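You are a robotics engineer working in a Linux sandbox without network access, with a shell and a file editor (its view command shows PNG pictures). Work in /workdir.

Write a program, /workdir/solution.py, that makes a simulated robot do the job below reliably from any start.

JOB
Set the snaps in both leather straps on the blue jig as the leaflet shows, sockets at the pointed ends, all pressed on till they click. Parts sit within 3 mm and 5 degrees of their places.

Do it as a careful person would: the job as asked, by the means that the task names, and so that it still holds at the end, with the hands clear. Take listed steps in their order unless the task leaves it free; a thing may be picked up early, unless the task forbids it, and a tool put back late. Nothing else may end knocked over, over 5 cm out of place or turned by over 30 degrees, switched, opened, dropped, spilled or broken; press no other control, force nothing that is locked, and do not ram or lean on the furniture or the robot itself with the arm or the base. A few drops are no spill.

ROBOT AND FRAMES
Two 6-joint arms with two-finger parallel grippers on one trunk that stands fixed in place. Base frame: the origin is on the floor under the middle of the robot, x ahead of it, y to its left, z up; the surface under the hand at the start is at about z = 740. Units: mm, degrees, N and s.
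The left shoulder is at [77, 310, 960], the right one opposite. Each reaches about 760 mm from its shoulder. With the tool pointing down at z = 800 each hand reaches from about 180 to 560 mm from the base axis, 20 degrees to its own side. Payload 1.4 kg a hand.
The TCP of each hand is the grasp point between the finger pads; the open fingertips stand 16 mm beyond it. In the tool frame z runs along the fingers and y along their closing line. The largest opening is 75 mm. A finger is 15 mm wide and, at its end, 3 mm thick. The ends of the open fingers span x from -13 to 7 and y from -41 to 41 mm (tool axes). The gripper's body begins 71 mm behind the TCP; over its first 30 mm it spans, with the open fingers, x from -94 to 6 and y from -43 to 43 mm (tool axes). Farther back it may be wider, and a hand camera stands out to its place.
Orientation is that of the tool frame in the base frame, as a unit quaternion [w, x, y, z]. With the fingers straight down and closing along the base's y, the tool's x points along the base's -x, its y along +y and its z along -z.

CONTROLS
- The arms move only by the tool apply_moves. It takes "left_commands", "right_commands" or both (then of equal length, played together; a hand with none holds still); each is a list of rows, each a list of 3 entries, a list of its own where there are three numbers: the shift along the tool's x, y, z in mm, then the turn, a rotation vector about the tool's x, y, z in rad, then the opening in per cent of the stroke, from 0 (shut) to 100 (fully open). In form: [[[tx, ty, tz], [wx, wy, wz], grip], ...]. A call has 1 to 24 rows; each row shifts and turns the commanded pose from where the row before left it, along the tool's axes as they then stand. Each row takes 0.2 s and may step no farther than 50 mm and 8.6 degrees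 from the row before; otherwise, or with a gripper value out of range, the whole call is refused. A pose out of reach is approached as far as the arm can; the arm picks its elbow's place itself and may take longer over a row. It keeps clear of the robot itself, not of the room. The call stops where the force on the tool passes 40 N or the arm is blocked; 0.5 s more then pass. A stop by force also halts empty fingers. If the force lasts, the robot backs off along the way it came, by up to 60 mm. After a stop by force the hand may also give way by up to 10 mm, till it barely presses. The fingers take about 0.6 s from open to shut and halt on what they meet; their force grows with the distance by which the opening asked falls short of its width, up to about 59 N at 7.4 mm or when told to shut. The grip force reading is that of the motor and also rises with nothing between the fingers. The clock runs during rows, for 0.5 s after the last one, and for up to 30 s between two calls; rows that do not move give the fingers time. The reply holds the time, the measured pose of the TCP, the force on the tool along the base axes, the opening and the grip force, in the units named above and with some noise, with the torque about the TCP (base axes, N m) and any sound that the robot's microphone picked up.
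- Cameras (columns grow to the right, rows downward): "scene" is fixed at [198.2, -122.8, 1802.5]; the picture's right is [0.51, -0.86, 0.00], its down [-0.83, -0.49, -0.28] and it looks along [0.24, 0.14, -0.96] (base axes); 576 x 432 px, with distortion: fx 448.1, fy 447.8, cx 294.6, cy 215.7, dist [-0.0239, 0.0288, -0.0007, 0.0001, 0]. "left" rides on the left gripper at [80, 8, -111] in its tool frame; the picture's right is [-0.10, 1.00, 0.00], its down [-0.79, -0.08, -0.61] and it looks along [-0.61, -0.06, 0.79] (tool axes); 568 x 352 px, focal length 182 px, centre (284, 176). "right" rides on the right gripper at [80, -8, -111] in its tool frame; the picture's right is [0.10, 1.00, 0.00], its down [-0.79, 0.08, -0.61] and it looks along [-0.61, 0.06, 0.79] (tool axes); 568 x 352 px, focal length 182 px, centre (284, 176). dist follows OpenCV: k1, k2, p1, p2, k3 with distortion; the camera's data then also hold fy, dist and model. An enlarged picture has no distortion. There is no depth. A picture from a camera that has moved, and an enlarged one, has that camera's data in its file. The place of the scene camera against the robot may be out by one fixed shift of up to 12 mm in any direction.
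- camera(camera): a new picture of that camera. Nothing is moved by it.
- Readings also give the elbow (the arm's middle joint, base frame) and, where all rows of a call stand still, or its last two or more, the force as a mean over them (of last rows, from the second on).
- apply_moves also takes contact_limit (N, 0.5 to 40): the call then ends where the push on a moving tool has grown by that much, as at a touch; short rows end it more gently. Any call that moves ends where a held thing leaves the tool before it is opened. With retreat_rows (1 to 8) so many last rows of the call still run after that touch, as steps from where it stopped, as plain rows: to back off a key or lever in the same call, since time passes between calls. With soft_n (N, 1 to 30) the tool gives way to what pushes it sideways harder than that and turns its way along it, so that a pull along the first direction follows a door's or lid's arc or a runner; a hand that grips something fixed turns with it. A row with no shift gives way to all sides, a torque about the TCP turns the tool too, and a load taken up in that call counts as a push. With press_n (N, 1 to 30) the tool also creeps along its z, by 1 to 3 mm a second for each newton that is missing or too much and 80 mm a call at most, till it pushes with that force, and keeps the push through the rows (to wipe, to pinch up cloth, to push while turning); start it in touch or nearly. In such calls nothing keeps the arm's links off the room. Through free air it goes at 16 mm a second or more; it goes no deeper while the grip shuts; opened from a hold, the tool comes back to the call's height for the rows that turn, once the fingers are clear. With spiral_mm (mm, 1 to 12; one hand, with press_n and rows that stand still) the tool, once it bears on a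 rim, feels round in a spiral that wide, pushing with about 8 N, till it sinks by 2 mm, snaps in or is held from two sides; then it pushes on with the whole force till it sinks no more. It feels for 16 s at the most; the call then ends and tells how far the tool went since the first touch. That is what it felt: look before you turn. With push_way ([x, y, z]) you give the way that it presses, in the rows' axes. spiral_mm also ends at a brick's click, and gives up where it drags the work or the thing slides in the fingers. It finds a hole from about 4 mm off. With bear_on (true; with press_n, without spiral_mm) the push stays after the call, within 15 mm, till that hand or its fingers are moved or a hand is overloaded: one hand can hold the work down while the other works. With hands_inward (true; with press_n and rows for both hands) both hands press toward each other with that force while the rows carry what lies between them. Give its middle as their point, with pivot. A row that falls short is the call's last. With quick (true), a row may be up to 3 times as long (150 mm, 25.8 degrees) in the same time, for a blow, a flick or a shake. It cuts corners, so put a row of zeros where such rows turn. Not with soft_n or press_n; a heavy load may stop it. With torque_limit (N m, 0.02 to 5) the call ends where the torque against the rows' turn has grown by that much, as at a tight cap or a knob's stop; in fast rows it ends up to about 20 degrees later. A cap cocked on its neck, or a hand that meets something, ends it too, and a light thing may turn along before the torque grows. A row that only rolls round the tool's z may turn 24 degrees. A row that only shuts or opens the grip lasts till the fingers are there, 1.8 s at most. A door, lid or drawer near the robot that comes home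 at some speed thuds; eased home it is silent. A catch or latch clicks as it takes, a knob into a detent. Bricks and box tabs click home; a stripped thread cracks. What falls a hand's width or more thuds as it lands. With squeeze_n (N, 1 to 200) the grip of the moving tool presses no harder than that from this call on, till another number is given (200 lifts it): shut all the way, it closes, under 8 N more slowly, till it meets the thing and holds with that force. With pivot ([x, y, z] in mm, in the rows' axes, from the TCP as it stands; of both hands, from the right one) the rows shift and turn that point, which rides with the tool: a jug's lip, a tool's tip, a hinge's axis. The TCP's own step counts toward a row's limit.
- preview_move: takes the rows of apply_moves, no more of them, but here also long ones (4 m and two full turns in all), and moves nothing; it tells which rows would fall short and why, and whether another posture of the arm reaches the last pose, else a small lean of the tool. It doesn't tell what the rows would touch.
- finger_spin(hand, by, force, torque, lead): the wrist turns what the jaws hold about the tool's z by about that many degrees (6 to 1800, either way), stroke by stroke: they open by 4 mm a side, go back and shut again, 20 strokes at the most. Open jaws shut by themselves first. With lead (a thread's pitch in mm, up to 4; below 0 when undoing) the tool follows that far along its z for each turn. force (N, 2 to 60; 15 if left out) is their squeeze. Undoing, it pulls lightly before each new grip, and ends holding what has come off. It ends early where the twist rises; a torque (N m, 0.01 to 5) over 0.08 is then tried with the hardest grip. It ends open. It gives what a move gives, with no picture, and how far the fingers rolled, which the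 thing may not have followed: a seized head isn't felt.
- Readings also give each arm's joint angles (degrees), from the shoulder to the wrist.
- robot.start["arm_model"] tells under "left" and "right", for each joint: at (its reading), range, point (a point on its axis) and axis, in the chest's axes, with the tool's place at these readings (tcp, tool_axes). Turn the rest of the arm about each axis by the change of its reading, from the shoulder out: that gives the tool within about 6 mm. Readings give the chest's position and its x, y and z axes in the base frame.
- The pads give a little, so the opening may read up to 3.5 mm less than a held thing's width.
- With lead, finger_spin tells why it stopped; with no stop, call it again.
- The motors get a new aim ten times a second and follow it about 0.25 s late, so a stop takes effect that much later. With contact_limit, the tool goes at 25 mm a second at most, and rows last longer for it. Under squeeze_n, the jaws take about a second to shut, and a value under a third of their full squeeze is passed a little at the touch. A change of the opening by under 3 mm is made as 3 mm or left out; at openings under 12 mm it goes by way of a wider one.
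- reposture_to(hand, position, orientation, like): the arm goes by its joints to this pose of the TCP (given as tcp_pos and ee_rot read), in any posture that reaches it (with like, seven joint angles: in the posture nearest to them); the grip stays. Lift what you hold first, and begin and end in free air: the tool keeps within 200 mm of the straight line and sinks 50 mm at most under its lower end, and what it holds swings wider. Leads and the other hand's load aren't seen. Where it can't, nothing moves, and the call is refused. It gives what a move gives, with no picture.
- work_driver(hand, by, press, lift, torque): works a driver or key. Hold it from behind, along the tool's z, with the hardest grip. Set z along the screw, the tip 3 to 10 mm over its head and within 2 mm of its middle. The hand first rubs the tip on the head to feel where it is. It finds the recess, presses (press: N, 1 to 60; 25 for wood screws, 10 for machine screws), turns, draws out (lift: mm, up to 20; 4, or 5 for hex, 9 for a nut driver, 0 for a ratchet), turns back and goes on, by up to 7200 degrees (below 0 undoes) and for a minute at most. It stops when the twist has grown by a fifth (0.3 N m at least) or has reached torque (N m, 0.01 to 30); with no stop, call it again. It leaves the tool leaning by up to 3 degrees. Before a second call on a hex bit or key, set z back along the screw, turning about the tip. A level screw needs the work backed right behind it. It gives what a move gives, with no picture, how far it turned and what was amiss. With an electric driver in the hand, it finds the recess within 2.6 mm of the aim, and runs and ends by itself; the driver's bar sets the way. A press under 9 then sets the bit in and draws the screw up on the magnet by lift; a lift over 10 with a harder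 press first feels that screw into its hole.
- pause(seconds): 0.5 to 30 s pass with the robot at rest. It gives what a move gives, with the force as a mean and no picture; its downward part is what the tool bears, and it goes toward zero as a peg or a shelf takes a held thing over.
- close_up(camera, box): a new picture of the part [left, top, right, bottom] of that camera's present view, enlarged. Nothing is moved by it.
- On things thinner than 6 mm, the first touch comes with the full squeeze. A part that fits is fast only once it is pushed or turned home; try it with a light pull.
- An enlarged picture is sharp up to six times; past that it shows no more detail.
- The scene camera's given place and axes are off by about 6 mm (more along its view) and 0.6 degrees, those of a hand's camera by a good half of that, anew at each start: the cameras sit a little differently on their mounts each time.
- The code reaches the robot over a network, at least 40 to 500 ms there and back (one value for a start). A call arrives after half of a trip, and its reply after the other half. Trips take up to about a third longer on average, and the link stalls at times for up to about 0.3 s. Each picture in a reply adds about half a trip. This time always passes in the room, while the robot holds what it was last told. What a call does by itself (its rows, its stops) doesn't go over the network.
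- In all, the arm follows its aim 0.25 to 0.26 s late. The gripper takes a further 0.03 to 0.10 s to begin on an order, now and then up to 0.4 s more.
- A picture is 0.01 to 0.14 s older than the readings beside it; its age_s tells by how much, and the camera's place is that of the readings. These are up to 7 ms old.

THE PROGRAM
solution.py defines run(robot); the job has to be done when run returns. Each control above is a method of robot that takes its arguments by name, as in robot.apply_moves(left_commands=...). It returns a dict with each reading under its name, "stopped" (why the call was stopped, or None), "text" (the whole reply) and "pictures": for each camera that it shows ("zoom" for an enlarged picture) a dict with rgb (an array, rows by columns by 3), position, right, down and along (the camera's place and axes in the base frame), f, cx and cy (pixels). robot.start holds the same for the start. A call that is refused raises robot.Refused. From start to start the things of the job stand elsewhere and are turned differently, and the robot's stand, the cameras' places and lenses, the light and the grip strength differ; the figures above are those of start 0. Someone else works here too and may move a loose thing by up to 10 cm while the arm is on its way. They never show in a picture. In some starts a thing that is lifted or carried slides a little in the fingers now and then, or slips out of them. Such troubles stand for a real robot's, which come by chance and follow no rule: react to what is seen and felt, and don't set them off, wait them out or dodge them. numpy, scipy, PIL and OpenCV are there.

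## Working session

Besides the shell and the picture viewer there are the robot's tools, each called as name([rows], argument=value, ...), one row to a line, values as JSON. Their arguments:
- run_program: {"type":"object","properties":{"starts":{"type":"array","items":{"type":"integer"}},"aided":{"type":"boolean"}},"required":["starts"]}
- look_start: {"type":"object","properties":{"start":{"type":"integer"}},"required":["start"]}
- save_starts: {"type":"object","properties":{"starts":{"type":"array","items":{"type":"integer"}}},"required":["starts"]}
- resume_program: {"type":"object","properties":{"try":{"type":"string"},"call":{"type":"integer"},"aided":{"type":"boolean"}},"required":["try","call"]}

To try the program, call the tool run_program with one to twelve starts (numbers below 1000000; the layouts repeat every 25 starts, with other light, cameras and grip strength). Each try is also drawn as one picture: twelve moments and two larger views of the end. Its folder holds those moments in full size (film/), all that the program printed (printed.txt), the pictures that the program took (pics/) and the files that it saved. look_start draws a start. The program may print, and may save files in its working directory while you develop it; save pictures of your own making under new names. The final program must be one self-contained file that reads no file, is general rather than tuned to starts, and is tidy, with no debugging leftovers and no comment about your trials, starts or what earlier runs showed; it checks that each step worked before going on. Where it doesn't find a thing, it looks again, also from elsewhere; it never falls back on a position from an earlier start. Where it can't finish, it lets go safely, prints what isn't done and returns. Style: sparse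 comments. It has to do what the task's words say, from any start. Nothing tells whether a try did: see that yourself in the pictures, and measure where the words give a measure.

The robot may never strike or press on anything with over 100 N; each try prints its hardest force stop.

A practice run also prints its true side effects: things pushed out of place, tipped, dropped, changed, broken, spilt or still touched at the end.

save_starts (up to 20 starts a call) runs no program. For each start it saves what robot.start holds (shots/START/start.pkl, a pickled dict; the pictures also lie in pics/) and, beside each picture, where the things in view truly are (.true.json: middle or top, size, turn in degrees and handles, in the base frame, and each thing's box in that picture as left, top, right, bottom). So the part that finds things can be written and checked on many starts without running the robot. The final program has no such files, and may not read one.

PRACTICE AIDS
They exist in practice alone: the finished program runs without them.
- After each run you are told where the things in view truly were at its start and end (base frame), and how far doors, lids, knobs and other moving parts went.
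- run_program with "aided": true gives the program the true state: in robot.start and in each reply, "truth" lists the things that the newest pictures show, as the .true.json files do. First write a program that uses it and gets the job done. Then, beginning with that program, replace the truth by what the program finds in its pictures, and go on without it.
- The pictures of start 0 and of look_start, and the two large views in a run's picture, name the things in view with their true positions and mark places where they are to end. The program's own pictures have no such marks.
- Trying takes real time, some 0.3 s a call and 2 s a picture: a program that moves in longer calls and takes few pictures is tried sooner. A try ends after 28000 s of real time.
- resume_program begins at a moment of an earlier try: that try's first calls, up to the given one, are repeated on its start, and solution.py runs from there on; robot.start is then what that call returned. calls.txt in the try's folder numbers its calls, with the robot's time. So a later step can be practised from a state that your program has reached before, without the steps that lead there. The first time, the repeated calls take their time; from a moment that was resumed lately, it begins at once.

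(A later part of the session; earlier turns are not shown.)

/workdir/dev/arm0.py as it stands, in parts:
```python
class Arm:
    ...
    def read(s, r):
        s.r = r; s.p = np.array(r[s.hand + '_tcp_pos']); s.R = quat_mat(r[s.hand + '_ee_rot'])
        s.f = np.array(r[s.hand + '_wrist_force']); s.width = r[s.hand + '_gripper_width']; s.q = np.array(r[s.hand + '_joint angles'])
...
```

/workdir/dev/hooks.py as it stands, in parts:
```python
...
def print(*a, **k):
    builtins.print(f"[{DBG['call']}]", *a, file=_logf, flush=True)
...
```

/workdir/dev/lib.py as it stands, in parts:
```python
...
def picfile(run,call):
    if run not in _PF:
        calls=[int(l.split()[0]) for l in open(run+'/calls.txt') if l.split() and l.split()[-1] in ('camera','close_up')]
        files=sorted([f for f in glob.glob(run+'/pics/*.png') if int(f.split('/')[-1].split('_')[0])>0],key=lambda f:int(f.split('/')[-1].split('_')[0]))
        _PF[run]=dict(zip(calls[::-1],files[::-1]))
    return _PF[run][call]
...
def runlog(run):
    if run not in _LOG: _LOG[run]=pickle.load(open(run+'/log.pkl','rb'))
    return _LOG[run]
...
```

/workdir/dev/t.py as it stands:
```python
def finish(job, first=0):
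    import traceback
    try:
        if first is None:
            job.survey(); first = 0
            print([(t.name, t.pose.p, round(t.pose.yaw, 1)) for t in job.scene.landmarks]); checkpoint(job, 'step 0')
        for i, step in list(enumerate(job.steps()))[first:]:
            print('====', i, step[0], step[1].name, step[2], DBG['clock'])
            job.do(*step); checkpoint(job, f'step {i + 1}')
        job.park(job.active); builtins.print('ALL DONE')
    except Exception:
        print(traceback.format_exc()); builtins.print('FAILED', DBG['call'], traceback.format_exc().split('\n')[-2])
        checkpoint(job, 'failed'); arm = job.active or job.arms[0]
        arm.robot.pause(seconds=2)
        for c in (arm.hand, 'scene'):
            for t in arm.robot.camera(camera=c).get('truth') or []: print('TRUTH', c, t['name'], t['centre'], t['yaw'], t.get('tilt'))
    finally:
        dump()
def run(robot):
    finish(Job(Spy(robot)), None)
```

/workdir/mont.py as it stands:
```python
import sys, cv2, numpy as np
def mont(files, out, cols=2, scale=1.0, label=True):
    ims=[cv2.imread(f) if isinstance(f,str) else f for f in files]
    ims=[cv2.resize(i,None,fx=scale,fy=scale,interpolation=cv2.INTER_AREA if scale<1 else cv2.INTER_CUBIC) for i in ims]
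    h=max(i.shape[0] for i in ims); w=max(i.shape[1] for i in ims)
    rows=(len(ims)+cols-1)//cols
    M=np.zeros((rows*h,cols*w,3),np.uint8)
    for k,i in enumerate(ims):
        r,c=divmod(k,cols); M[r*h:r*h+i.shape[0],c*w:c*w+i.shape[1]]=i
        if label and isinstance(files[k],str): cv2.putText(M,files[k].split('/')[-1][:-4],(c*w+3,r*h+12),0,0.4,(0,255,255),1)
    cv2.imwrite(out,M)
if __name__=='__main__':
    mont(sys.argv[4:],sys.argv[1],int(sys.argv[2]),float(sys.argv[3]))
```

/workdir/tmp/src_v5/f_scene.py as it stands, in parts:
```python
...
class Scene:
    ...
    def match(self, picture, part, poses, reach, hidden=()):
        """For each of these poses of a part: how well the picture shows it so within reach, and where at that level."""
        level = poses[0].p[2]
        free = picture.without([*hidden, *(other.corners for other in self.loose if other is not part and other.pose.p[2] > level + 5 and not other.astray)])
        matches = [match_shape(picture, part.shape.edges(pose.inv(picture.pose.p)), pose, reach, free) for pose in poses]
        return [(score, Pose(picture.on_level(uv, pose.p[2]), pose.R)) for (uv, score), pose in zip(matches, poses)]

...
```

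```bash
cd /workdir && sed -n '/==== 12/,/\[875\]/p' runs/030_start6/log.txt | grep -v -E "reg|settle" | cut -c1-150 | head -120
```

```text
[554] ==== 12 brass stud (43, 24, 3.8) 794.0
[554] pick brass stud left 27.999999999999996
[561]    measure brass stud [-0.03 -0.69 -0.05] tilt -0.0 score 0.34 bulk 0.73
[565]  at [ 1.72  0.42 -0.4 ]
[566]  shut 9.4
[568]  held [ 6.42 -0.2  20.4 ]
[575]    measure brass stud [ 0.89  0.03 -0.78] tilt 1.6 score 0.24 bulk 0.67
[575]  target 0.26034313 [ 0.15  0.7  -0.  ]
[583]    measure brass stud [ 0.62 -0.06 -0.44] tilt 0.4 score 0.29 bulk 0.71
[583]  target 0.2562887 [ 0.01  0.76 -0.  ]
[586]    measure brass stud [ 0.78 -0.04 -0.44] tilt 0.6 score 0.30 bulk 0.71
[586]  target 0.25996226 [ 0.14  0.67 -0.  ]
[594]    measure brass stud [ 0.27 -0.01 -0.19] tilt 0.0 score 0.30 bulk 0.69
[594]  target 0.24167527 [ 0.16  1.6  -0.  ]
[594]  over [ 3.25 -1.6  15.29]
[595]  down [ 0.18 -1.3   4.12]
[596]   press 3 0 [ 0.82 -1.32  2.69]
[597]   press 7 0 [-0.44 -0.87  0.92]
[598]   press 11 0 [-0.94 -1.03 -0.35]
[599]   press 18 0 [ 1.18 -2.39  1.41]
[600]   press 24 0 [ 0.8  -2.91  1.12]
[601]   press 29 0 [ 2.04 -1.24  1.32]
[602]   >> apply_moves ['stopped in row 7 (left hand): the arm was blocked; the commanded pose is now the measured one']
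[602]   press 33 0 [ 1.71 -2.6   2.04]
[606]    measure brass stud [-0.02 -0.04  0.06] tilt -0.4 score 0.26 bulk 0.67
[606]  SEEN brass stud left [ 3.71 -0.98  3.91] lean 30
[611]    measure brass stud [ 0.32 -0.01 -0.2 ] tilt -0.1 score 0.31 bulk 0.69
[611]  target 0.30104497 [ 1.07 -0.67  0.  ]
[622]    measure brass stud [ 0.23 -0.01 -0.12] tilt -0.2 score 0.31 bulk 0.68
[622]  target 0.33439746 [1.01 0.03 0.  ]
[622]  over [ 2.9  -0.98 14.35]
[623]  down [ 1.62 -0.06  4.14]
[624]   press 3 0 [ 0.62 -0.75  2.65]
[625]   press 7 0 [-0.11 -0.24  0.96]
[626]   press 11 0 [-0.77  0.21 -0.71]
[627]   press 18 0 [ 0.81 -1.39  1.17]
[628]   press 24 0 [ 0.9  -1.47  0.9 ]
[629]   press 29 0 [1.4 0.3 0.9]
[630]   >> apply_moves ['stopped in row 7 (left hand): the arm was blocked; the commanded pose is now the measured one']
[630]   press 33 0 [ 1.91 -1.23  2.4 ]
[634]    measure brass stud [-0.01  0.    0.06] tilt -0.4 score 0.26 bulk 0.71
[634]  SEEN brass stud left [3.1  0.54 3.63] lean 32
[640]    measure brass stud [ 0.42 -0.06 -0.26] tilt 0.0 score 0.30 bulk 0.68
[640]  target 0.30195066 [ 1.23 -0.12  0.  ]
[650]    measure brass stud [-0.14  0.02  0.08] tilt -0.3 score 0.32 bulk 0.72
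[650]  target 0.297689 [ 1.35 -0.05  0.  ]
[657]    measure brass stud [ 0.13  0.01 -0.07] tilt 0.2 score 0.31 bulk 0.69
[657]  target 0.29954332 [ 1.74 -0.6   0.  ]
[661]    measure brass stud [ 0.17 -0.02 -0.1 ] tilt -0.0 score 0.31 bulk 0.71
[661]  target 0.27495384 [ 1.47 -0.02  0.  ]
[661]  over [ 3.73 -2.15 13.91]
[662]  down [0.83 0.13 3.61]
[663]   press 3 0 [0.57 0.29 2.12]
[664]   press 7 0 [-0.44  0.18  0.83]
[665]   press 11 0 [-1.79  0.74 -1.24]
[666]   press 18 0 [ 0.44 -0.36  0.56]
[667]   press 24 0 [ 0.49 -0.24  0.45]
[668]   press 29 0 [0.93 0.1  0.47]
[669]   >> apply_moves ['stopped in row 7 (left hand): the arm was blocked; the commanded pose is now the measured one']
[669]   press 33 0 [ 1.45 -1.11  1.67]
[673]    measure brass stud [-0.05  0.01  0.07] tilt -0.2 score 0.26 bulk 0.67
[673]  SEEN brass stud left [ 2.47 -0.28  3.42] lean 31
[678]    measure brass stud [ 0.15 -0.04 -0.11] tilt -0.1 score 0.30 bulk 0.69
[678]  target 0.27978936 [0.51 0.11 0.  ]
[683]    measure brass stud [ 0.29  0.02 -0.14] tilt -0.1 score 0.30 bulk 0.67
[683]  target 0.3050921 [0.53 0.03 0.  ]
[683]  over [ 2.37 -0.69 14.38]
[684]  down [-0.02  1.    3.26]
[685]   press 3 0 [-0.9   0.5   2.07]
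[686]   press 7 0 [-0.97  0.96  0.59]
[687]   press 11 0 [-2.67  0.77 -1.4 ]
[688]   press 18 0 [-0.14  0.83 -0.  ]
[689]   press 24 0 [-0.37  0.9  -0.2 ]
[690]   press 29 0 [-1.84  1.23 -2.96]
[691]   >> apply_moves ['stopped in row 7 (left hand): the arm was blocked; the commanded pose is now the measured one']
[691]   press 33 0 [-1.56  1.22 -1.86]
[695]    measure brass stud [1.44 0.35 0.88] tilt -24.2 score 0.29 bulk 0.69
[695]  SEEN brass stud left [-0.04  1.01  0.73] lean 30
[702]    measure brass stud [-2.35 -0.05  3.61] tilt -1.3 score 0.34 bulk 0.82
[702] SETBACK the brass stud has turned in the fingers
[702] landing [310.   0. 740.] 0 4 0 0.787294344861882
[710]  on table [ 0.63 -0.48  1.64]
[716]  glimpse [311.98   0.02 740.7 ]
[717]  identify 0.46 [311.88   0.08 740.  ] 0 0.34
[720]  identify 0.47 [312.54   0.61 740.  ] 0 0.34
[720] pick brass stud right 27.999999999999996
[729]    measure brass stud [-0.    0.35  0.13] tilt -1.2 score 0.40 bulk 0.72
[733]  at [0.02 0.13 0.92]
[734]  shut 0.0
[735] SETBACK the brass stud does not sit in the fingers
[739]  glimpse [301.74 -16.78 747.86]
[740]  identify 0.49 [303.9  -14.04 740.  ] 0 0.38
[743]  identify 0.47 [304.18 -14.37 740.  ] 0 0.38
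[743] pick brass stud right 27.999999999999996
[750]    measure brass stud [-2.89  2.7   2.64] tilt -1.2 score 0.37 bulk 0.73
[756]  at [-1.62 -1.   -0.06]
[757]  shut 16.5
[765]  at [-0.41 -1.02  1.11]
[766]  shut 0.0
[767] SETBACK the brass stud does not sit in the fingers
[771]  glimpse [295.66 -30.88 747.3 ]
[772]  identify 0.48 [297.85 -28.25 740.  ] 0 0.36
[775]  identify 0.47 [298.16 -28.4  740.  ] 0 0.36
[775] pick brass stud right 27.999999999999996
[782]    measure brass stud [-2.75  1.94  2.11] tilt -1.5 score 0.35 bulk 0.73
[788]  at [-2.05 -0.32  0.52]
[789]  shut 0.0
[790] SETBACK the brass stud does not sit in the fingers
[794]  glimpse [282.83 -59.9  747.86]
[795]  identify 0.48 [285.15 -57.61 740.  ] 0 0.36
[798]  identify 0.45 [285.76 -58.26 740.  ] 0 0.38
[798] pick brass stud right 27.999999999999996
[805]    measure brass stud [-3.57  3.45  2.22] tilt -1.8 score 0.33 bulk 0.74
[812]  at [ 0.2  -0.2   0.42]
[813]  shut 0.0
[814] SETBACK the brass stud does not sit in the fingers
[818]  glimpse [270.77 -74.03 747.3 ]
[819]  identify 0.48 [273.1  -71.34 740.  ] 0 0.36
[822]  identify 0.47 [273.64 -71.15 740.  ] 0 0.37
[822] pick brass stud left 27.999999999999996
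```

```bash
cd /workdir && sed -n '/\[720\] pick/,/\[790\] SETB/p' runs/030_start6/log.txt | cut -c1-150 | head -120; python3 - <<'E'
import cv2,glob
from mont import mont
fs=[glob.glob(f'runs/030_start6/dbg/{c:04d}_*stud*')[0] for c in (594,606,634,673,695,702,729,750)]
mont([cv2.imread(f) for f in fs],'tmp/a.png',4,1)
E
```

```text
[720] pick brass stud right 27.999999999999996
[724]    reg r jig seek True 0.67/0.81 0.69/0.82 0.34/0.50 0.10/0.47 0.09/0.23 [-0.24  1.08  0.5  -0.74 -0.03  0.09]
[727]    settle 2.5 2 [ 0.48 -0.36 -0.03] room 45
[728]    reg r jig seek True 0.57/0.70 0.19/0.56 0.08/0.12 0.06/0.30 0.06/0.13 [-2.1  -0.31  0.32 -0.51  0.13  0.19]
[729]    measure brass stud [-0.    0.35  0.13] tilt -1.2 score 0.40 bulk 0.72
[730]    settle (1.4, 1.4, 1) 1 [-1.18 -0.22 -0.24] room 45
[731]    reg r jig seek True 0.56/0.73 0.14/0.54 0.07/0.14 0.10/0.27 0.08/0.13 [-1.78 -0.7   0.73 -0.34  0.07  0.  ]
[732]    settle (1.4, 1.4, 1) 1 [0.76 1.05 0.2 ] room 45
[733]    reg r jig seek True 0.56/0.68 0.24/0.53 0.08/0.14 0.11/0.30 0.07/0.22 [-0.6  -0.4   0.64 -0.08  0.14  0.01]
[733]    settle (1.4, 1.4, 1) 0 [0.04 0.03 0.89] room 45
[733]  at [0.02 0.13 0.92]
[734]  shut 0.0
[735] SETBACK the brass stud does not sit in the fingers
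[738]    reg r jig seek True 0.89/0.95 [ 0.84  0.42  1.05  0.   -0.12 -0.26]
[739]  glimpse [301.74 -16.78 747.86]
[740]  identify 0.49 [303.9  -14.04 740.  ] 0 0.38
[742]    reg r jig seek True 0.97/0.99 [ 0.87  0.48 -0.75 -0.2  -0.28 -0.16]
[743]  identify 0.47 [304.18 -14.37 740.  ] 0 0.38
[743] pick brass stud right 27.999999999999996
[745]    reg r jig seek True 0.71/0.84 [-1.72  0.99  0.6  -0.76  0.04  0.41]
[748]    settle 2.5 2 [ 0.15  0.53 -0.4 ] room 41
[749]    reg r jig seek True 0.51/0.70 0.15/0.43 0.09/0.16 0.07/0.23 0.08/0.16 [-4.25 -1.51  2.74 -0.05  0.13  0.09]
[750]    measure brass stud [-2.89  2.7   2.64] tilt -1.2 score 0.37 bulk 0.73
[752]    settle (1.4, 1.4, 1) 2 [-0.47  0.02  0.04] room 41
[753]    reg r jig seek True 0.73/0.82 [-2.52 -1.08  1.12 -0.05  0.07  0.07]
[755]    settle (1.4, 1.4, 1) 2 [-0.23  0.03 -0.74] room 41
[756]    reg r jig seek True 0.74/0.82 [-1.45 -0.48  0.59 -0.06  0.02  0.08]
[756]    settle (1.4, 1.4, 1) 0 [-1.55 -0.98 -0.03] room 41
[756]  at [-1.62 -1.   -0.06]
[757]  shut 16.5
[762]    settle (1.4, 1.4, 1) 4 [-0.7  -0.25  0.58] room 41
[763]    reg r jig seek True 0.75/0.83 [-0.39 -0.88  0.48 -0.06  0.12 -0.02]
[764]    settle (1.4, 1.4, 1) 1 [-0.03 -0.94 -0.07] room 41
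[765]    reg r jig seek True 0.83/0.88 [-0.78  0.19  0.32 -0.06 -0.01  0.1 ]
[765]    settle (1.4, 1.4, 1) 0 [-0.33 -0.83  0.01] room 41
[765]  at [-0.41 -1.02  1.11]
[766]  shut 0.0
[767] SETBACK the brass stud does not sit in the fingers
[770]    reg r jig seek True 0.95/0.98 [ 1.5   0.57  0.72 -0.03 -0.12 -0.28]
[771]  glimpse [295.66 -30.88 747.3 ]
[772]  identify 0.48 [297.85 -28.25 740.  ] 0 0.36
[774]    reg r jig seek True 0.98/0.99 [-1.38  0.82 -0.2   0.01  0.15  0.24]
[775]  identify 0.47 [298.16 -28.4  740.  ] 0 0.36
[775] pick brass stud right 27.999999999999996
[777]    reg r jig seek True 0.64/0.75 0.61/0.74 0.31/0.45 0.11/0.37 0.11/0.19 [ 0.36 -0.18  1.22 -0.71  0.21  0.1 ]
[780]    settle 2.5 2 [-0.07 -0.36 -0.21] room 34
[781]    reg r jig seek True 0.69/0.76 0.67/0.75 0.28/0.37 0.10/0.26 0.07/0.17 [-4.3  -1.08  2.03 -0.06 -0.12  0.18]
[782]    measure brass stud [-2.75  1.94  2.11] tilt -1.5 score 0.35 bulk 0.73
[784]    settle (1.4, 1.4, 1) 2 [-0.52 -0.61 -0.07] room 35
[785]    reg r jig seek True 0.83/0.88 [-2.62 -0.87  0.48 -0.04 -0.09  0.12]
[787]    settle (1.4, 1.4, 1) 2 [-0.58  0.29  0.16] room 37
[788]    reg r jig seek True 0.75/0.88 [-1.44 -0.3   0.77 -0.08  0.02  0.07]
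[788]    settle (1.4, 1.4, 1) 0 [-2.06 -0.14  0.59] room 38
[788]  at [-2.05 -0.32  0.52]
[789]  shut 0.0
[790] SETBACK the brass stud does not sit in the fingers
```

View /workdir/tmp/a.png

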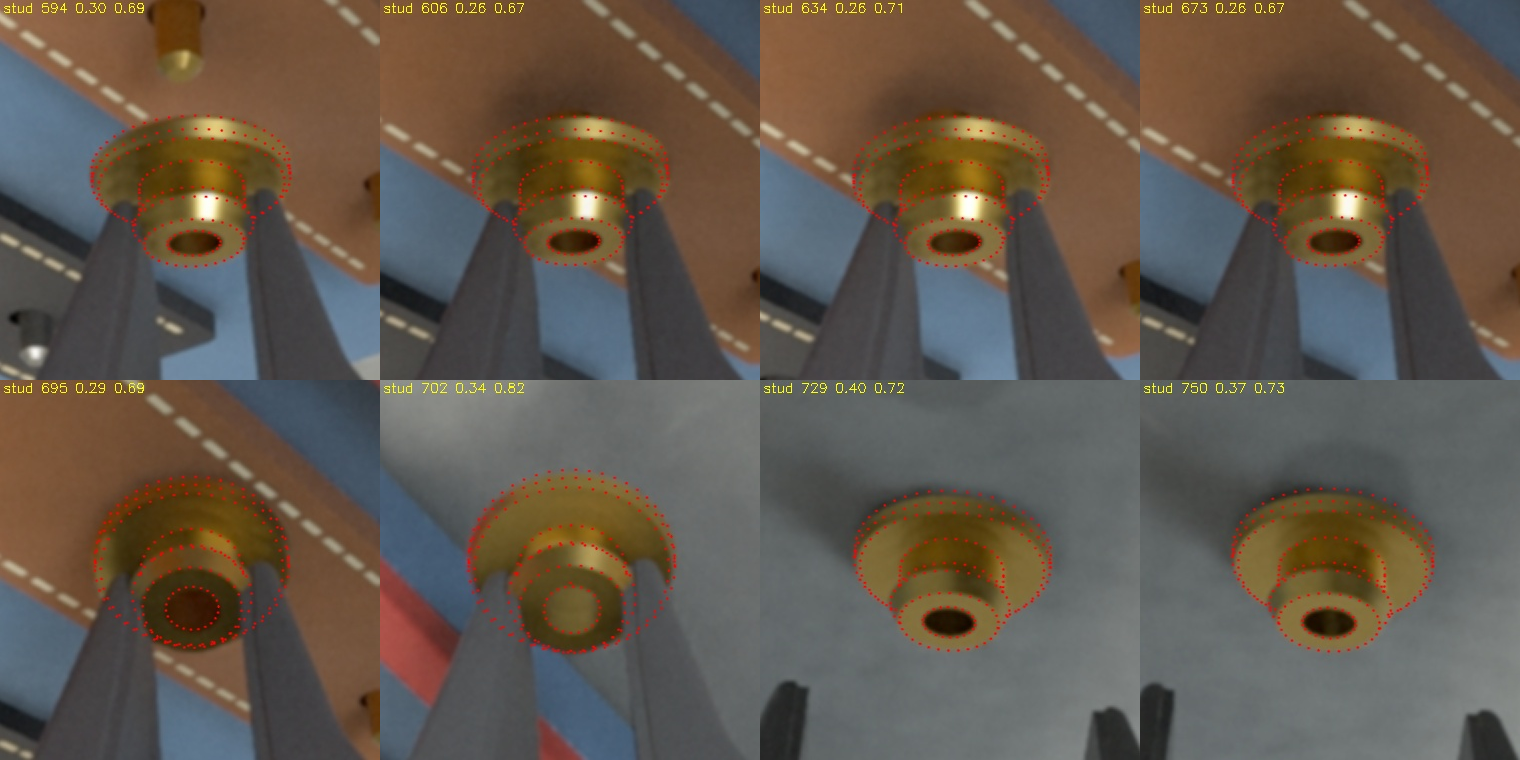

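```bash
cd /workdir && cat > tmp/pr.py <<'E'
exec(open('/workdir/dev/lib.py').read())
import re
for run in sys.argv[1:]:
    D=runlog('runs/'+run); print(run)
    step=None; line=''
    for l in open(f'runs/{run}/log.txt'):
        if '====' in l: step=' '.join(l.split()[2:5])
        m=re.match(r'\[(\d+)\]\s+press (\d+) (\d+) (.*)',l)
        if m:
            c=int(m[1]); name,k,r=D['replies'][c]; h='left' if 'left_commands' in k else 'right'
            if m[2]=='3':
                if line: print(line)
                line=f'{step:18s} {h[0]} {c:4d} '
            z=float(m[4].strip('[]').split()[2])
            line+=f"| {m[2]}:{r[h+'_wrist_force'][2]:4.0f} z{z:4.1f}{'*' if m[3]!='0' else ''}{'B' if r['stopped'] else ''} "
        m=re.match(r'.* SEEN .* (\[.*\]) (lean .*)',l)
        if m and line: line+=m[1]+m[2]
    print(line)
E
python3 tmp/pr.py 030_start16 030_start4 030_start6 030_start8 030_start10 | cut -c1-190
```

```text
030_start16
10 brass socket    l  564 | 3:   2 z 1.4 | 7:   5 z 0.6 | 11:   9 z-0.7 | 18:  10 z-0.2 | 24:   9 z-0.9* 
11 brass socket    l  598 | 3:   4 z 1.7 | 7:   8 z 0.2 | 11:  11 z-0.6 | 18:  10 z 0.2 | 24:  10 z-0.9* 
12 brass stud      l  630 | 3:   3 z 1.3 | 7:   6 z-0.1 | 11:   9 z-1.9 | 18:   8 z-1.1* 
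13 brass stud      l  665 | 3:   2 z 1.8 | 7:   7 z-0.3 | 11:  12 z-2.2 | 18:   6 z-1.3* 
14 nickel socket   r  704 | 3:   2 z 0.9 | 7:   6 z-0.2 | 11:  12 z-1.1 | 18:   8 z-0.3 | 24:   7 z-1.7* 
15 nickel socket   r  740 | 3:   2 z 1.1 | 7:   5 z-0.2 | 11:  10 z-1.1 | 18:   6 z-1.6* 
16 nickel stud     r  772 | 3:   3 z-0.2 | 7:   5 z-1.3 | 11:  10 z-2.5 | 18:   7 z-1.3 | 24:   8 z-1.6 | 29:   8 z-3.3* 
17 nickel stud     r  811 | 3:   2 z-0.2 | 7:   6 z-1.6 | 11:  11 z-3.0 | 18:   6 z-3.0* 
030_start4
10 brass socket    l  600 | 3:   2 z 1.4 | 7:   6 z 0.3 | 11:  10 z-0.4 | 18:   9 z-0.9* 
11 brass socket    l  635 | 3:   1 z 1.2 | 7:   6 z-0.2 | 11:  11 z-0.9 | 18:   5 z-1.1* 
12 brass stud      l  671 | 3:   3 z 5.2 | 7:   5 z 3.9 | 11:  11 z 2.9 | 18:   6 z 1.7 | 24:  10 z 1.7 | 29:   9 z 1.9 | 33:  11 z 1.1 [ 1.54 -1.05  4.15]lean 8
12 brass stud      l  747 | 3:   2 z 4.3 | 7:   8 z 3.4 | 11:  10 z 2.2 | 18:   7 z 2.6 | 24:   8 z 1.4 | 29:   8 z 1.3 | 33:   9 z 1.3 [-0.75 -0.27  3.89]lean 6
12 brass stud      l  811 | 3:   2 z 5.0 | 7:   7 z 3.9 | 11:  10 z 3.3 [-0.27 -0.81  6.17]lean 8
12 brass stud      l  841 | 3:   4 z 4.7 | 7:   8 z 3.9 | 11:  10 z 3.2 [ 0.03 -0.66  6.31]lean 5
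12 brass stud      l  857 | 3:   4 z 4.8 | 7:   8 z 3.8 | 11:   5 z-2.6* 
13 brass stud      l  895 | 3:   4 z-0.3 | 7:   6 z-1.1 | 11:  11 z-2.3 | 18:   6 z-1.6 | 24:   8 z-2.8* 
14 nickel socket   r  930 | 3:   3 z 1.6 | 7:   7 z 0.7 | 11:  10 z 0.1 | 18:  10 z 0.9 | 24:   9 z-0.4* 
15 nickel socket   r  968 | 3:   1 z 2.2 | 7:   6 z 0.4 | 11:   9 z-0.1 | 18:   7 z 0.7 | 24:   8 z-0.5* 
16 nickel stud     l 1073 | 3:  -0 z 0.5 | 7:   5 z-1.1 | 11:   9 z-1.9 | 18:   6 z-2.3* 
17 nickel stud     r 1112 | 3:   0 z 1.4 | 7:   6 z-0.8 | 11:   9 z-1.9 | 18:   7 z-2.0* 
030_start6
10 brass socket    l  516 | 3:   1 z 0.5 | 7:   7 z-0.9 | 11:   9 z-2.3 | 18:   8 z-1.5 | 24:   6 z-2.4* 
11 brass socket    l  546 | 3:   3 z 0.3 | 7:   5 z-0.7 | 11:   8 z-1.5 | 18:   7 z-1.1 | 24:   6 z-1.8* 
12 brass stud      l  596 | 3:   4 z 2.7 | 7:   6 z 0.9 | 11:  12 z-0.3 | 18:   8 z 1.4 | 24:   8 z 1.1 | 29:   6 z 1.3 | 33:   6 z 2.0B [ 3.71 -0.98  3.91]lean 30
12 brass stud      l  624 | 3:   5 z 2.6 | 7:   7 z 1.0 | 11:  13 z-0.7 | 18:   9 z 1.2 | 24:  11 z 0.9 | 29:  10 z 0.9 | 33:   2 z 2.4B [3.1  0.54 3.63]lean 32
12 brass stud      l  663 | 3:   5 z 2.1 | 7:   8 z 0.8 | 11:  11 z-1.2 | 18:  10 z 0.6 | 24:  11 z 0.5 | 29:  10 z 0.5 | 33:   3 z 1.7B [ 2.47 -0.28  3.42]lean 31
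12 brass stud      l  685 | 3:   3 z 2.1 | 7:   8 z 0.6 | 11:  11 z-1.4 | 18:  10 z-0.0 | 24:  10 z-0.2 | 29:   8 z-3.0 | 33:   5 z-1.9B [-0.04  1.01  0.73]lean 30
12 brass stud      l  866 | 3:   2 z 3.1 | 7:   6 z 1.8 | 11:  10 z 0.4 | 18:   7 z 1.9 | 24:   9 z 2.0 | 29:   9 z 1.5 | 33:   3 z-3.0*B 
13 brass stud      l  912 | 3:   3 z-0.9 | 7:   6 z-2.4 | 11:   9 z-4.0 | 18:   6 z-2.5 | 24:   4 z-3.8* 
14 nickel socket   r  952 | 3:   1 z 1.6 | 7:   6 z 1.0 | 11:  10 z 0.6 | 18:   8 z 0.7 | 24:   8 z-0.2* 
15 nickel socket   r  990 | 3:   2 z 1.1 | 7:   6 z 0.2 | 11:  10 z-0.3 | 18:   6 z-1.0* 
16 nickel stud     r 1021 | 3:   3 z 1.1 | 7:   5 z 0.1 | 11:  10 z-0.7 | 18:   8 z-1.3* 
17 nickel stud     r 1050 | 3:   2 z 1.0 | 7:   7 z-0.2 | 11:  10 z-0.9 | 18:   9 z-0.0 | 24:   9 z-1.3* 
030_start8
10 brass socket    l  432 | 3:   2 z 1.1 | 7:   6 z 0.3 | 11:  10 z-0.5 | 18:   9 z-1.2* 
11 brass socket    l  467 | 3:   4 z 0.6 | 7:   9 z-0.2 | 11:   9 z-1.1 | 18:   7 z-0.5 | 24:   6 z-1.5* 
12 brass stud      l  513 | 3:   1 z 1.7 | 7:   5 z-0.5 | 11:   9 z-2.2 | 18:   7 z-1.9* 
13 brass stud      l  552 | 3:   1 z 1.1 | 7:   6 z-0.9 | 11:  10 z-2.9 | 18:   9 z-2.5* 
14 nickel socket   r  587 | 3:   2 z 1.2 | 7:   6 z 0.6 | 11:   9 z 0.1 | 18:   7 z 0.5 | 24:   8 z-0.8* 
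15 nickel socket   r  623 | 3:   2 z 1.1 | 7:   6 z 0.3 | 11:  12 z-0.7 | 18:   5 z-1.1* 
16 nickel stud     r  659 | 3:   1 z 0.8 | 7:   7 z-0.2 | 11:  10 z-1.4 | 18:   7 z-1.6* 
17 nickel stud     r  701 | 3:   2 z-0.1 | 7:   7 z-1.1 | 11:   9 z-2.1 | 18:   7 z-2.8* 
030_start10
10 brass socket    l  506 | 3:   3 z 3.9 | 7:   3 z-1.0 | 11:  10 z-2.8 | 18:   5 z-0.8 | 24:   7 z-2.9* 
11 brass socket    l  551 | 3:   3 z 0.2 | 7:   7 z-1.1 | 11:  10 z-2.1 | 18:   7 z-1.4 | 24:   8 z-2.5* 
12 brass stud      l  593 | 3:   3 z-0.0 | 7:   6 z-1.0 | 11:  10 z-2.0 | 18:   8 z-1.2 | 24:  10 z-1.1 | 29:   8 z-3.2* 
13 brass stud      l  653 | 3:   3 z 1.8 | 7:   8 z 1.3 | 11:   8 z 0.4 | 18:   9 z 0.5 | 24:   8 z-1.2 | 29:   7 z-1.1 | 33:   7 z-1.2 [4.41 0.1  2.24]lean 16
13 brass stud      r  715 | 3:   2 z 0.1 | 7:   5 z-0.3 | 11:  10 z-0.9 | 18:   6 z-0.3 | 24:   5 z-1.6* 
14 nickel socket   r  762 | 3:   3 z-0.2 | 7:   5 z-1.2 | 11:   9 z-2.1 | 18:   7 z-1.2 | 24:   8 z-1.4 | 29:   9 z-2.8* 
15 nickel socket   r  795 | 3:   3 z 0.4 | 7:   8 z-0.4 | 11:  10 z-1.3 | 18:   8 z-0.6 | 24:   9 z-1.9* 
16 nickel stud     r  839 | 3:   3 z 1.1 | 7:   6 z 0.6 | 11:   9 z-0.0 | 18:   6 z-0.7* 
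17 nickel stud     r  879 | 3:   3 z 1.2 | 7:   8 z 0.7 | 11:  11 z 0.2 | 18:   9 z 0.3 | 24:   8 z-0.6* 
```

```bash
cd /workdir && python3 - <<'E'
import cv2,glob
from mont import mont
exec(open('/workdir/dev/lib.py').read())
ims=[]
for run,cs in (('030_start6',(594,606,622,634)),('030_start4',(809,816,839,846))):
    calls=[int(l.split()[0]) for l in open(f'runs/{run}/calls.txt') if l.split() and l.split()[-1]=='close_up']
    for c in cs:
        c=min(calls,key=lambda x:abs(x-c))
        im=cv2.imread(picfile('runs/'+run,c)); im=(255*(im/255.)**.7).astype(np.uint8); h,w=im.shape[:2]
        im=cv2.resize(im[h//2-100:h//2+100,w//2-100:w//2+100],None,fx=2.1,fy=2.1,interpolation=cv2.INTER_CUBIC); cv2.putText(im,f'{run} {c}',(3,14),0,.5,(0,255,255)); ims.append(im)
mont(ims,'tmp/a.png',4,1)
E
sed -n '/==== 12/,/==== 13/p' runs/030_start4/log.txt | grep -E "target|over|down|SEEN|measure|held" | cut -c1-110 | tail -42
```

```text
[686]    measure brass stud [-0.49 -0.03  1.01] tilt 0.8 score 0.42 bulk 0.80
[708]    measure brass stud [-1.06  1.53  2.4 ] tilt -0.9 score 0.39 bulk 0.84
[716]  held [ 2.96 -0.15 22.16]
[724]    measure brass stud [-0.02 -0.05  0.22] tilt -1.1 score 0.34 bulk 0.75
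[724]  target 0.0 [-0.  0. -0.]
[731]    measure brass stud [ 0.16 -0.02 -0.01] tilt -1.0 score 0.34 bulk 0.78
[731]  target 0.25268945 [0.27 0.53 0.  ]
[745]    measure brass stud [ 0.08 -0.02  0.01] tilt -0.7 score 0.32 bulk 0.79
[745]  target 0.33356282 [0.57 0.49 0.  ]
[745]  over [ 2.92 -2.81 14.01]
[746]  down [-1.06 -0.02  5.31]
[757]    measure brass stud [0.37 0.11 0.31] tilt -4.6 score 0.28 bulk 0.66
[757]  SEEN brass stud left [-0.75 -0.27  3.89] lean 6
[762]    measure brass stud [ 0.12 -0.06  0.35] tilt -2.1 score 0.27 bulk 0.73
[786]    measure brass stud [-1.48  2.1   3.16] tilt -0.8 score 0.36 bulk 0.81
[792]  held [ 1.39 -0.06 22.38]
[799]    measure brass stud [ 0.12 -0.06  0.07] tilt -1.1 score 0.33 bulk 0.74
[799]  target 0.3116837 [ 1.05 -0.24 -0.  ]
[804]    measure brass stud [ 0.37 -0.02 -0.21] tilt -1.1 score 0.33 bulk 0.82
[804]  target 0.2635743 [0.1  0.36 0.  ]
[809]    measure brass stud [0.07 0.   0.01] tilt -0.7 score 0.32 bulk 0.82
[809]  target 0.32065395 [0.26 0.48 0.  ]
[809]  over [ 2.08 -2.52 14.47]
[810]  down [-0.62  0.03  5.59]
[817]    measure brass stud [-0.01  0.01  0.04] tilt -0.2 score 0.34 bulk 0.79
[817]  SEEN brass stud left [-0.27 -0.81  6.17] lean 8
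[821]    measure brass stud [ 0.06 -0.02 -0.05] tilt -0.3 score 0.33 bulk 0.80
[821]  target 0.25567782 [0.27 0.35 0.  ]
[829]    measure brass stud [ 0.23 -0.03 -0.25] tilt -0.2 score 0.33 bulk 0.81
[829]  target 0.27732834 [0.42 0.42 0.  ]
[839]    measure brass stud [-0.09  0.01  0.12] tilt -0.0 score 0.34 bulk 0.81
[839]  target 0.21001041 [0.41 0.4  0.  ]
[839]  over [ 2.74 -3.08 15.19]
[840]  down [-0.25 -1.    5.91]
[847]    measure brass stud [-0.    0.04  0.03] tilt -0.1 score 0.31 bulk 0.81
[847]  SEEN brass stud left [ 0.03 -0.66  6.31] lean 5
[851]    measure brass stud [-0.04 -0.06  0.04] tilt -0.0 score 0.32 bulk 0.80
[851]  target 0.24768579 [0.27 0.29 0.  ]
[855]    measure brass stud [-0.05  0.01  0.08] tilt 0.1 score 0.33 bulk 0.82
[855]  target 0.250054 [0.6  0.42 0.  ]
[855]  over [ 3.07 -2.89 14.51]
[856]  down [-0.4   0.15  5.75]
```

View /workdir/tmp/a.png

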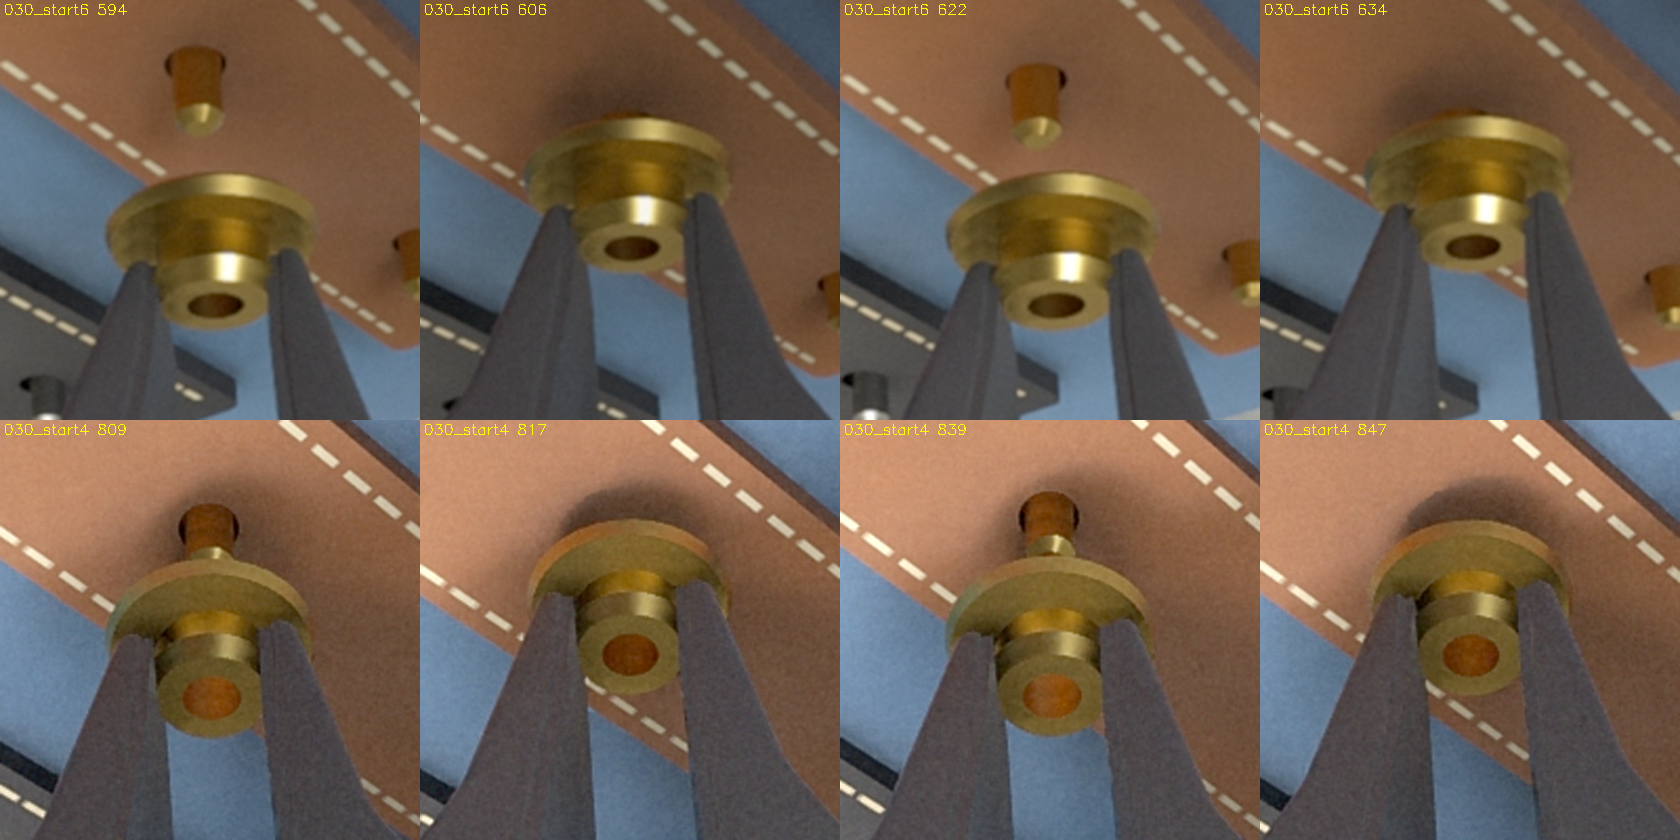

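```bash
cd /workdir && for s in 16 4 6 8 9 10; do echo "== $s"; grep -E "SEEN .* cap" runs/030_start$s/log.txt | sed -E 's/ +/ /g; s/SEEN [a-z]+ cap//' | tr '\n' ';' | cut -c1-1200; echo; done; cat dev/replay.py; grep CHECKPOINT runs/030_start4/log.txt | tr '\n' ' '; grep CHECKPOINT runs/030_start6/log.txt | tr '\n' ' '; grep CHECKPOINT runs/030_start9/log.txt | tr '\n' ' '
```

```text
== 16
[59]  left [-0.78 -0.13 0.47] lean 10;[108]  left [-0.66 -0.02 0.44] lean 15;[141]  left [ 0.38 -0.03 -0.3 ] lean 27;[189]  left [ 0.55 -0.18 0.22] lean 31;[223]  right [ 2.02 -0.41 3.42] lean 11;[238]  right [-0.77 0.16 0.15] lean 11;[270]  right [-0.18 0.65 -0.01] lean 9;[313]  right [-0.46 -0.37 2.1 ] lean 23;[327]  right [0.07 1.13 0.62] lean 24;[360]  right [ 0. -0.55 2.23] lean 29;[368]  right [ 0.29 -0.45 0.51] lean 30;

== 4
[54]  left [-0.58 -0.22 0.03] lean 10;[91]  left [-0.65 -0.1 0.23] lean 8;[129]  left [-0.14 -0.05 -0.11] lean 9;[161]  left [-0.21 -0.14 -0.06] lean 15;[197]  right [-0.04 0.29 0.25] lean 12;[238]  right [ 0.34 0.21 -0.28] lean 13;[272]  right [-0.25 -0.34 2.13] lean 18;[293]  right [ 0.75 0.55 -0.34] lean 18;[336]  right [ 0.73 0.1 -0.14] lean 26;

== 6
[68]  left [-0.27 0.03 0.15] lean 12;[95]  left [-0.39 0.12 -0.09] lean 14;[129]  left [-0.12 -0.19 2.18] lean 28;[143]  left [ 0.72 0.22 -0.43] lean 28;[188]  left [ 0.71 0.24 -0.29] lean 31;[221]  right [-0.44 -0.22 0.16] lean 9;[250]  right [-0.07 -0.28 -0.42] lean 10;[284]  right [ 0.07 0. -0.5 ] lean 21;[323]  right [ 0.25 -0.73 1.14] lean 29;

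== 8
[58]  left [-0.49 0.08 -0.12] lean 9;[88]  left [-0.17 0.05 -0.16] lean 13;[119]  left [ 0.33 0.15 -0.22] lean 27;[149]  left [0.47 0.34 0.08] lean 32;[183]  right [-0.89 -0.12 0.33] lean 9;[210]  right [-0.21 -0.11 -0.38] lean 9;[240]  right [-0.22 -0.01 -0.29] lean 10;[272]  right [ 0. -0. 0.01] lean 15;

== 9
[61]  left [ 0.35 -0.57 -0.36] lean 16;[95]  left [ 1.15 -0.01 -0.24] lean 20;[143]  left [ 0.48 0.13 -0.33] lean 26;[179]  left [ 1.2 -0.1 -0.05] lean 31;[230]  right [0.06 0.22 2.13] lean 32;[243]  right [0.33 0.07 1.33] lean 32;[275]  right [ 0.72 -0.03 0.87] lean 28;[308]  right [ 0.02 -0.03 -0.18] lean 20;[344]  right [-0.48 -0.15 0.23] lean 14;

== 10
[70]  left [ 0.74 -0.02 -0.36] lean 35;[112]  left [ 1.13 -0.1 -0.33] lean 32;[139]  left [0.55 0.21 1.2 ] lean 23;[171]  left [-0.24 -0.17 -0.18] lean 18;[202]  right [ 0.38 -0.16 -0.41] lean 23;[234]  right [ 0.09 -0.53 -0.12] lean 15;[268]  right [-0.01 -0.16 -0.4 ] lean 9;[300]  right [-0.02 -0.03 -0.25] lean 9;

import sys,os; sys.path.insert(0,'/workdir/dev')
exec(open('/workdir/dev/lib.py').read())
os.makedirs('/workdir/tmp/rp',exist_ok=True); os.system('rm -rf /workdir/tmp/rp/dbg'); os.chdir('/workdir/tmp/rp')
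exec(open('/workdir/dev/hooks.py').read()); exec(open('/workdir/dev/t.py').read())
class End(BaseException): pass
class Fake:
    Refused=Exception
    def __init__(s,run,until=10**9):
        s.run='/workdir/runs/'+run; s.D=pickle.load(open(s.run+'/log.pkl','rb')); s.start=s.D['start']; s.until=until
    def __getattr__(s,name):
        def f(**k):
            n=DBG['call']+1
            if n>s.until or n not in s.D['replies']: raise End()
            was,_,r=s.D['replies'][n]
            if was!=name: builtins.print('DIVERGED at',n,was,name); raise End()
            for p in r.get('pictures',{}).values():
                if name in ('camera','close_up'): p['rgb']=cv2.imread(picfile(s.run,n))[...,::-1].copy()
            return r
        return f
def replay(run,ck,step,until):
    fake=Fake(run,until); job=restore(f'{fake.run}/ck_{ck}.pkl',fake) if ck else Job(Spy(fake))
    try: finish(job,step)
    except End: pass
    return job
def truth(run,call):
    return {(t['name'],i):(t['centre'],t['yaw'],t.get('tilt')) for i,t in enumerate(pickle.load(open('/workdir/runs/'+run+'/log.pkl','rb'))['replies'][call][2].get('truth') or [])}
[26] CHECKPOINT step 0 34.2 [58] CHECKPOINT step 1 77.4 [95] CHECKPOINT step 2 132.7 [133] CHECKPOINT step 3 186.0 [165] CHECKPOINT step 4 230.6 [201] CHECKPOINT step 5 285.1 [242] CHECKPOINT step 6 344.8 [297] CHECKPOINT step 7 422.6 [340] CHECKPOINT step 8 485.5 [448] CHECKPOINT step 9 686.2 [574] CHECKPOINT step 10 913.6 [607] CHECKPOINT step 11 961.9 [642] CHECKPOINT step 12 1015.3 [863] CHECKPOINT step 13 1350.0 [903] CHECKPOINT step 14 1407.2 [938] CHECKPOINT step 15 1464.0 [976] CHECKPOINT step 16 1526.7 [1080] CHECKPOINT step 17 1693.8 [1119] CHECKPOINT step 18 1761.7 [33] CHECKPOINT step 0 39.2 [72] CHECKPOINT step 1 91.8 [99] CHECKPOINT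 step 2 122.3 [147] CHECKPOINT step 3 182.6 [192] CHECKPOINT step 4 249.6 [225] CHECKPOINT step 5 292.5 [254] CHECKPOINT step 6 327.8 [288] CHECKPOINT step 7 368.2 [327] CHECKPOINT step 8 414.5 [412] CHECKPOINT step 9 566.8 [481] CHECKPOINT step 10 692.3 [524] CHECKPOINT step 11 753.4 [554] CHECKPOINT step 12 794.0 [876] CHECKPOINT step 13 1252.5 [920] CHECKPOINT step 14 1315.0 [960] CHECKPOINT step 15 1374.2 [997] CHECKPOINT step 16 1421.1 [1028] CHECKPOINT step 17 1459.2 [1058] CHECKPOINT step 18 1500.4 [27] CHECKPOINT step 0 36.9 [65] CHECKPOINT step 1 90.8 [99] CHECKPOINT step 2 133.2 [147] CHECKPOINT step 3 196.1 [183] CHECKPOINT step 4 244.8 [247] CHECKPOINT step 5 339.9 [279] CHECKPOINT step 6 381.9 [312] CHECKPOINT step 7 424.9 [348] CHECKPOINT step 8 471.5 [417] CHECKPOINT step 9 598.1 [1589] CHECKPOINT failed 2506.2 
```

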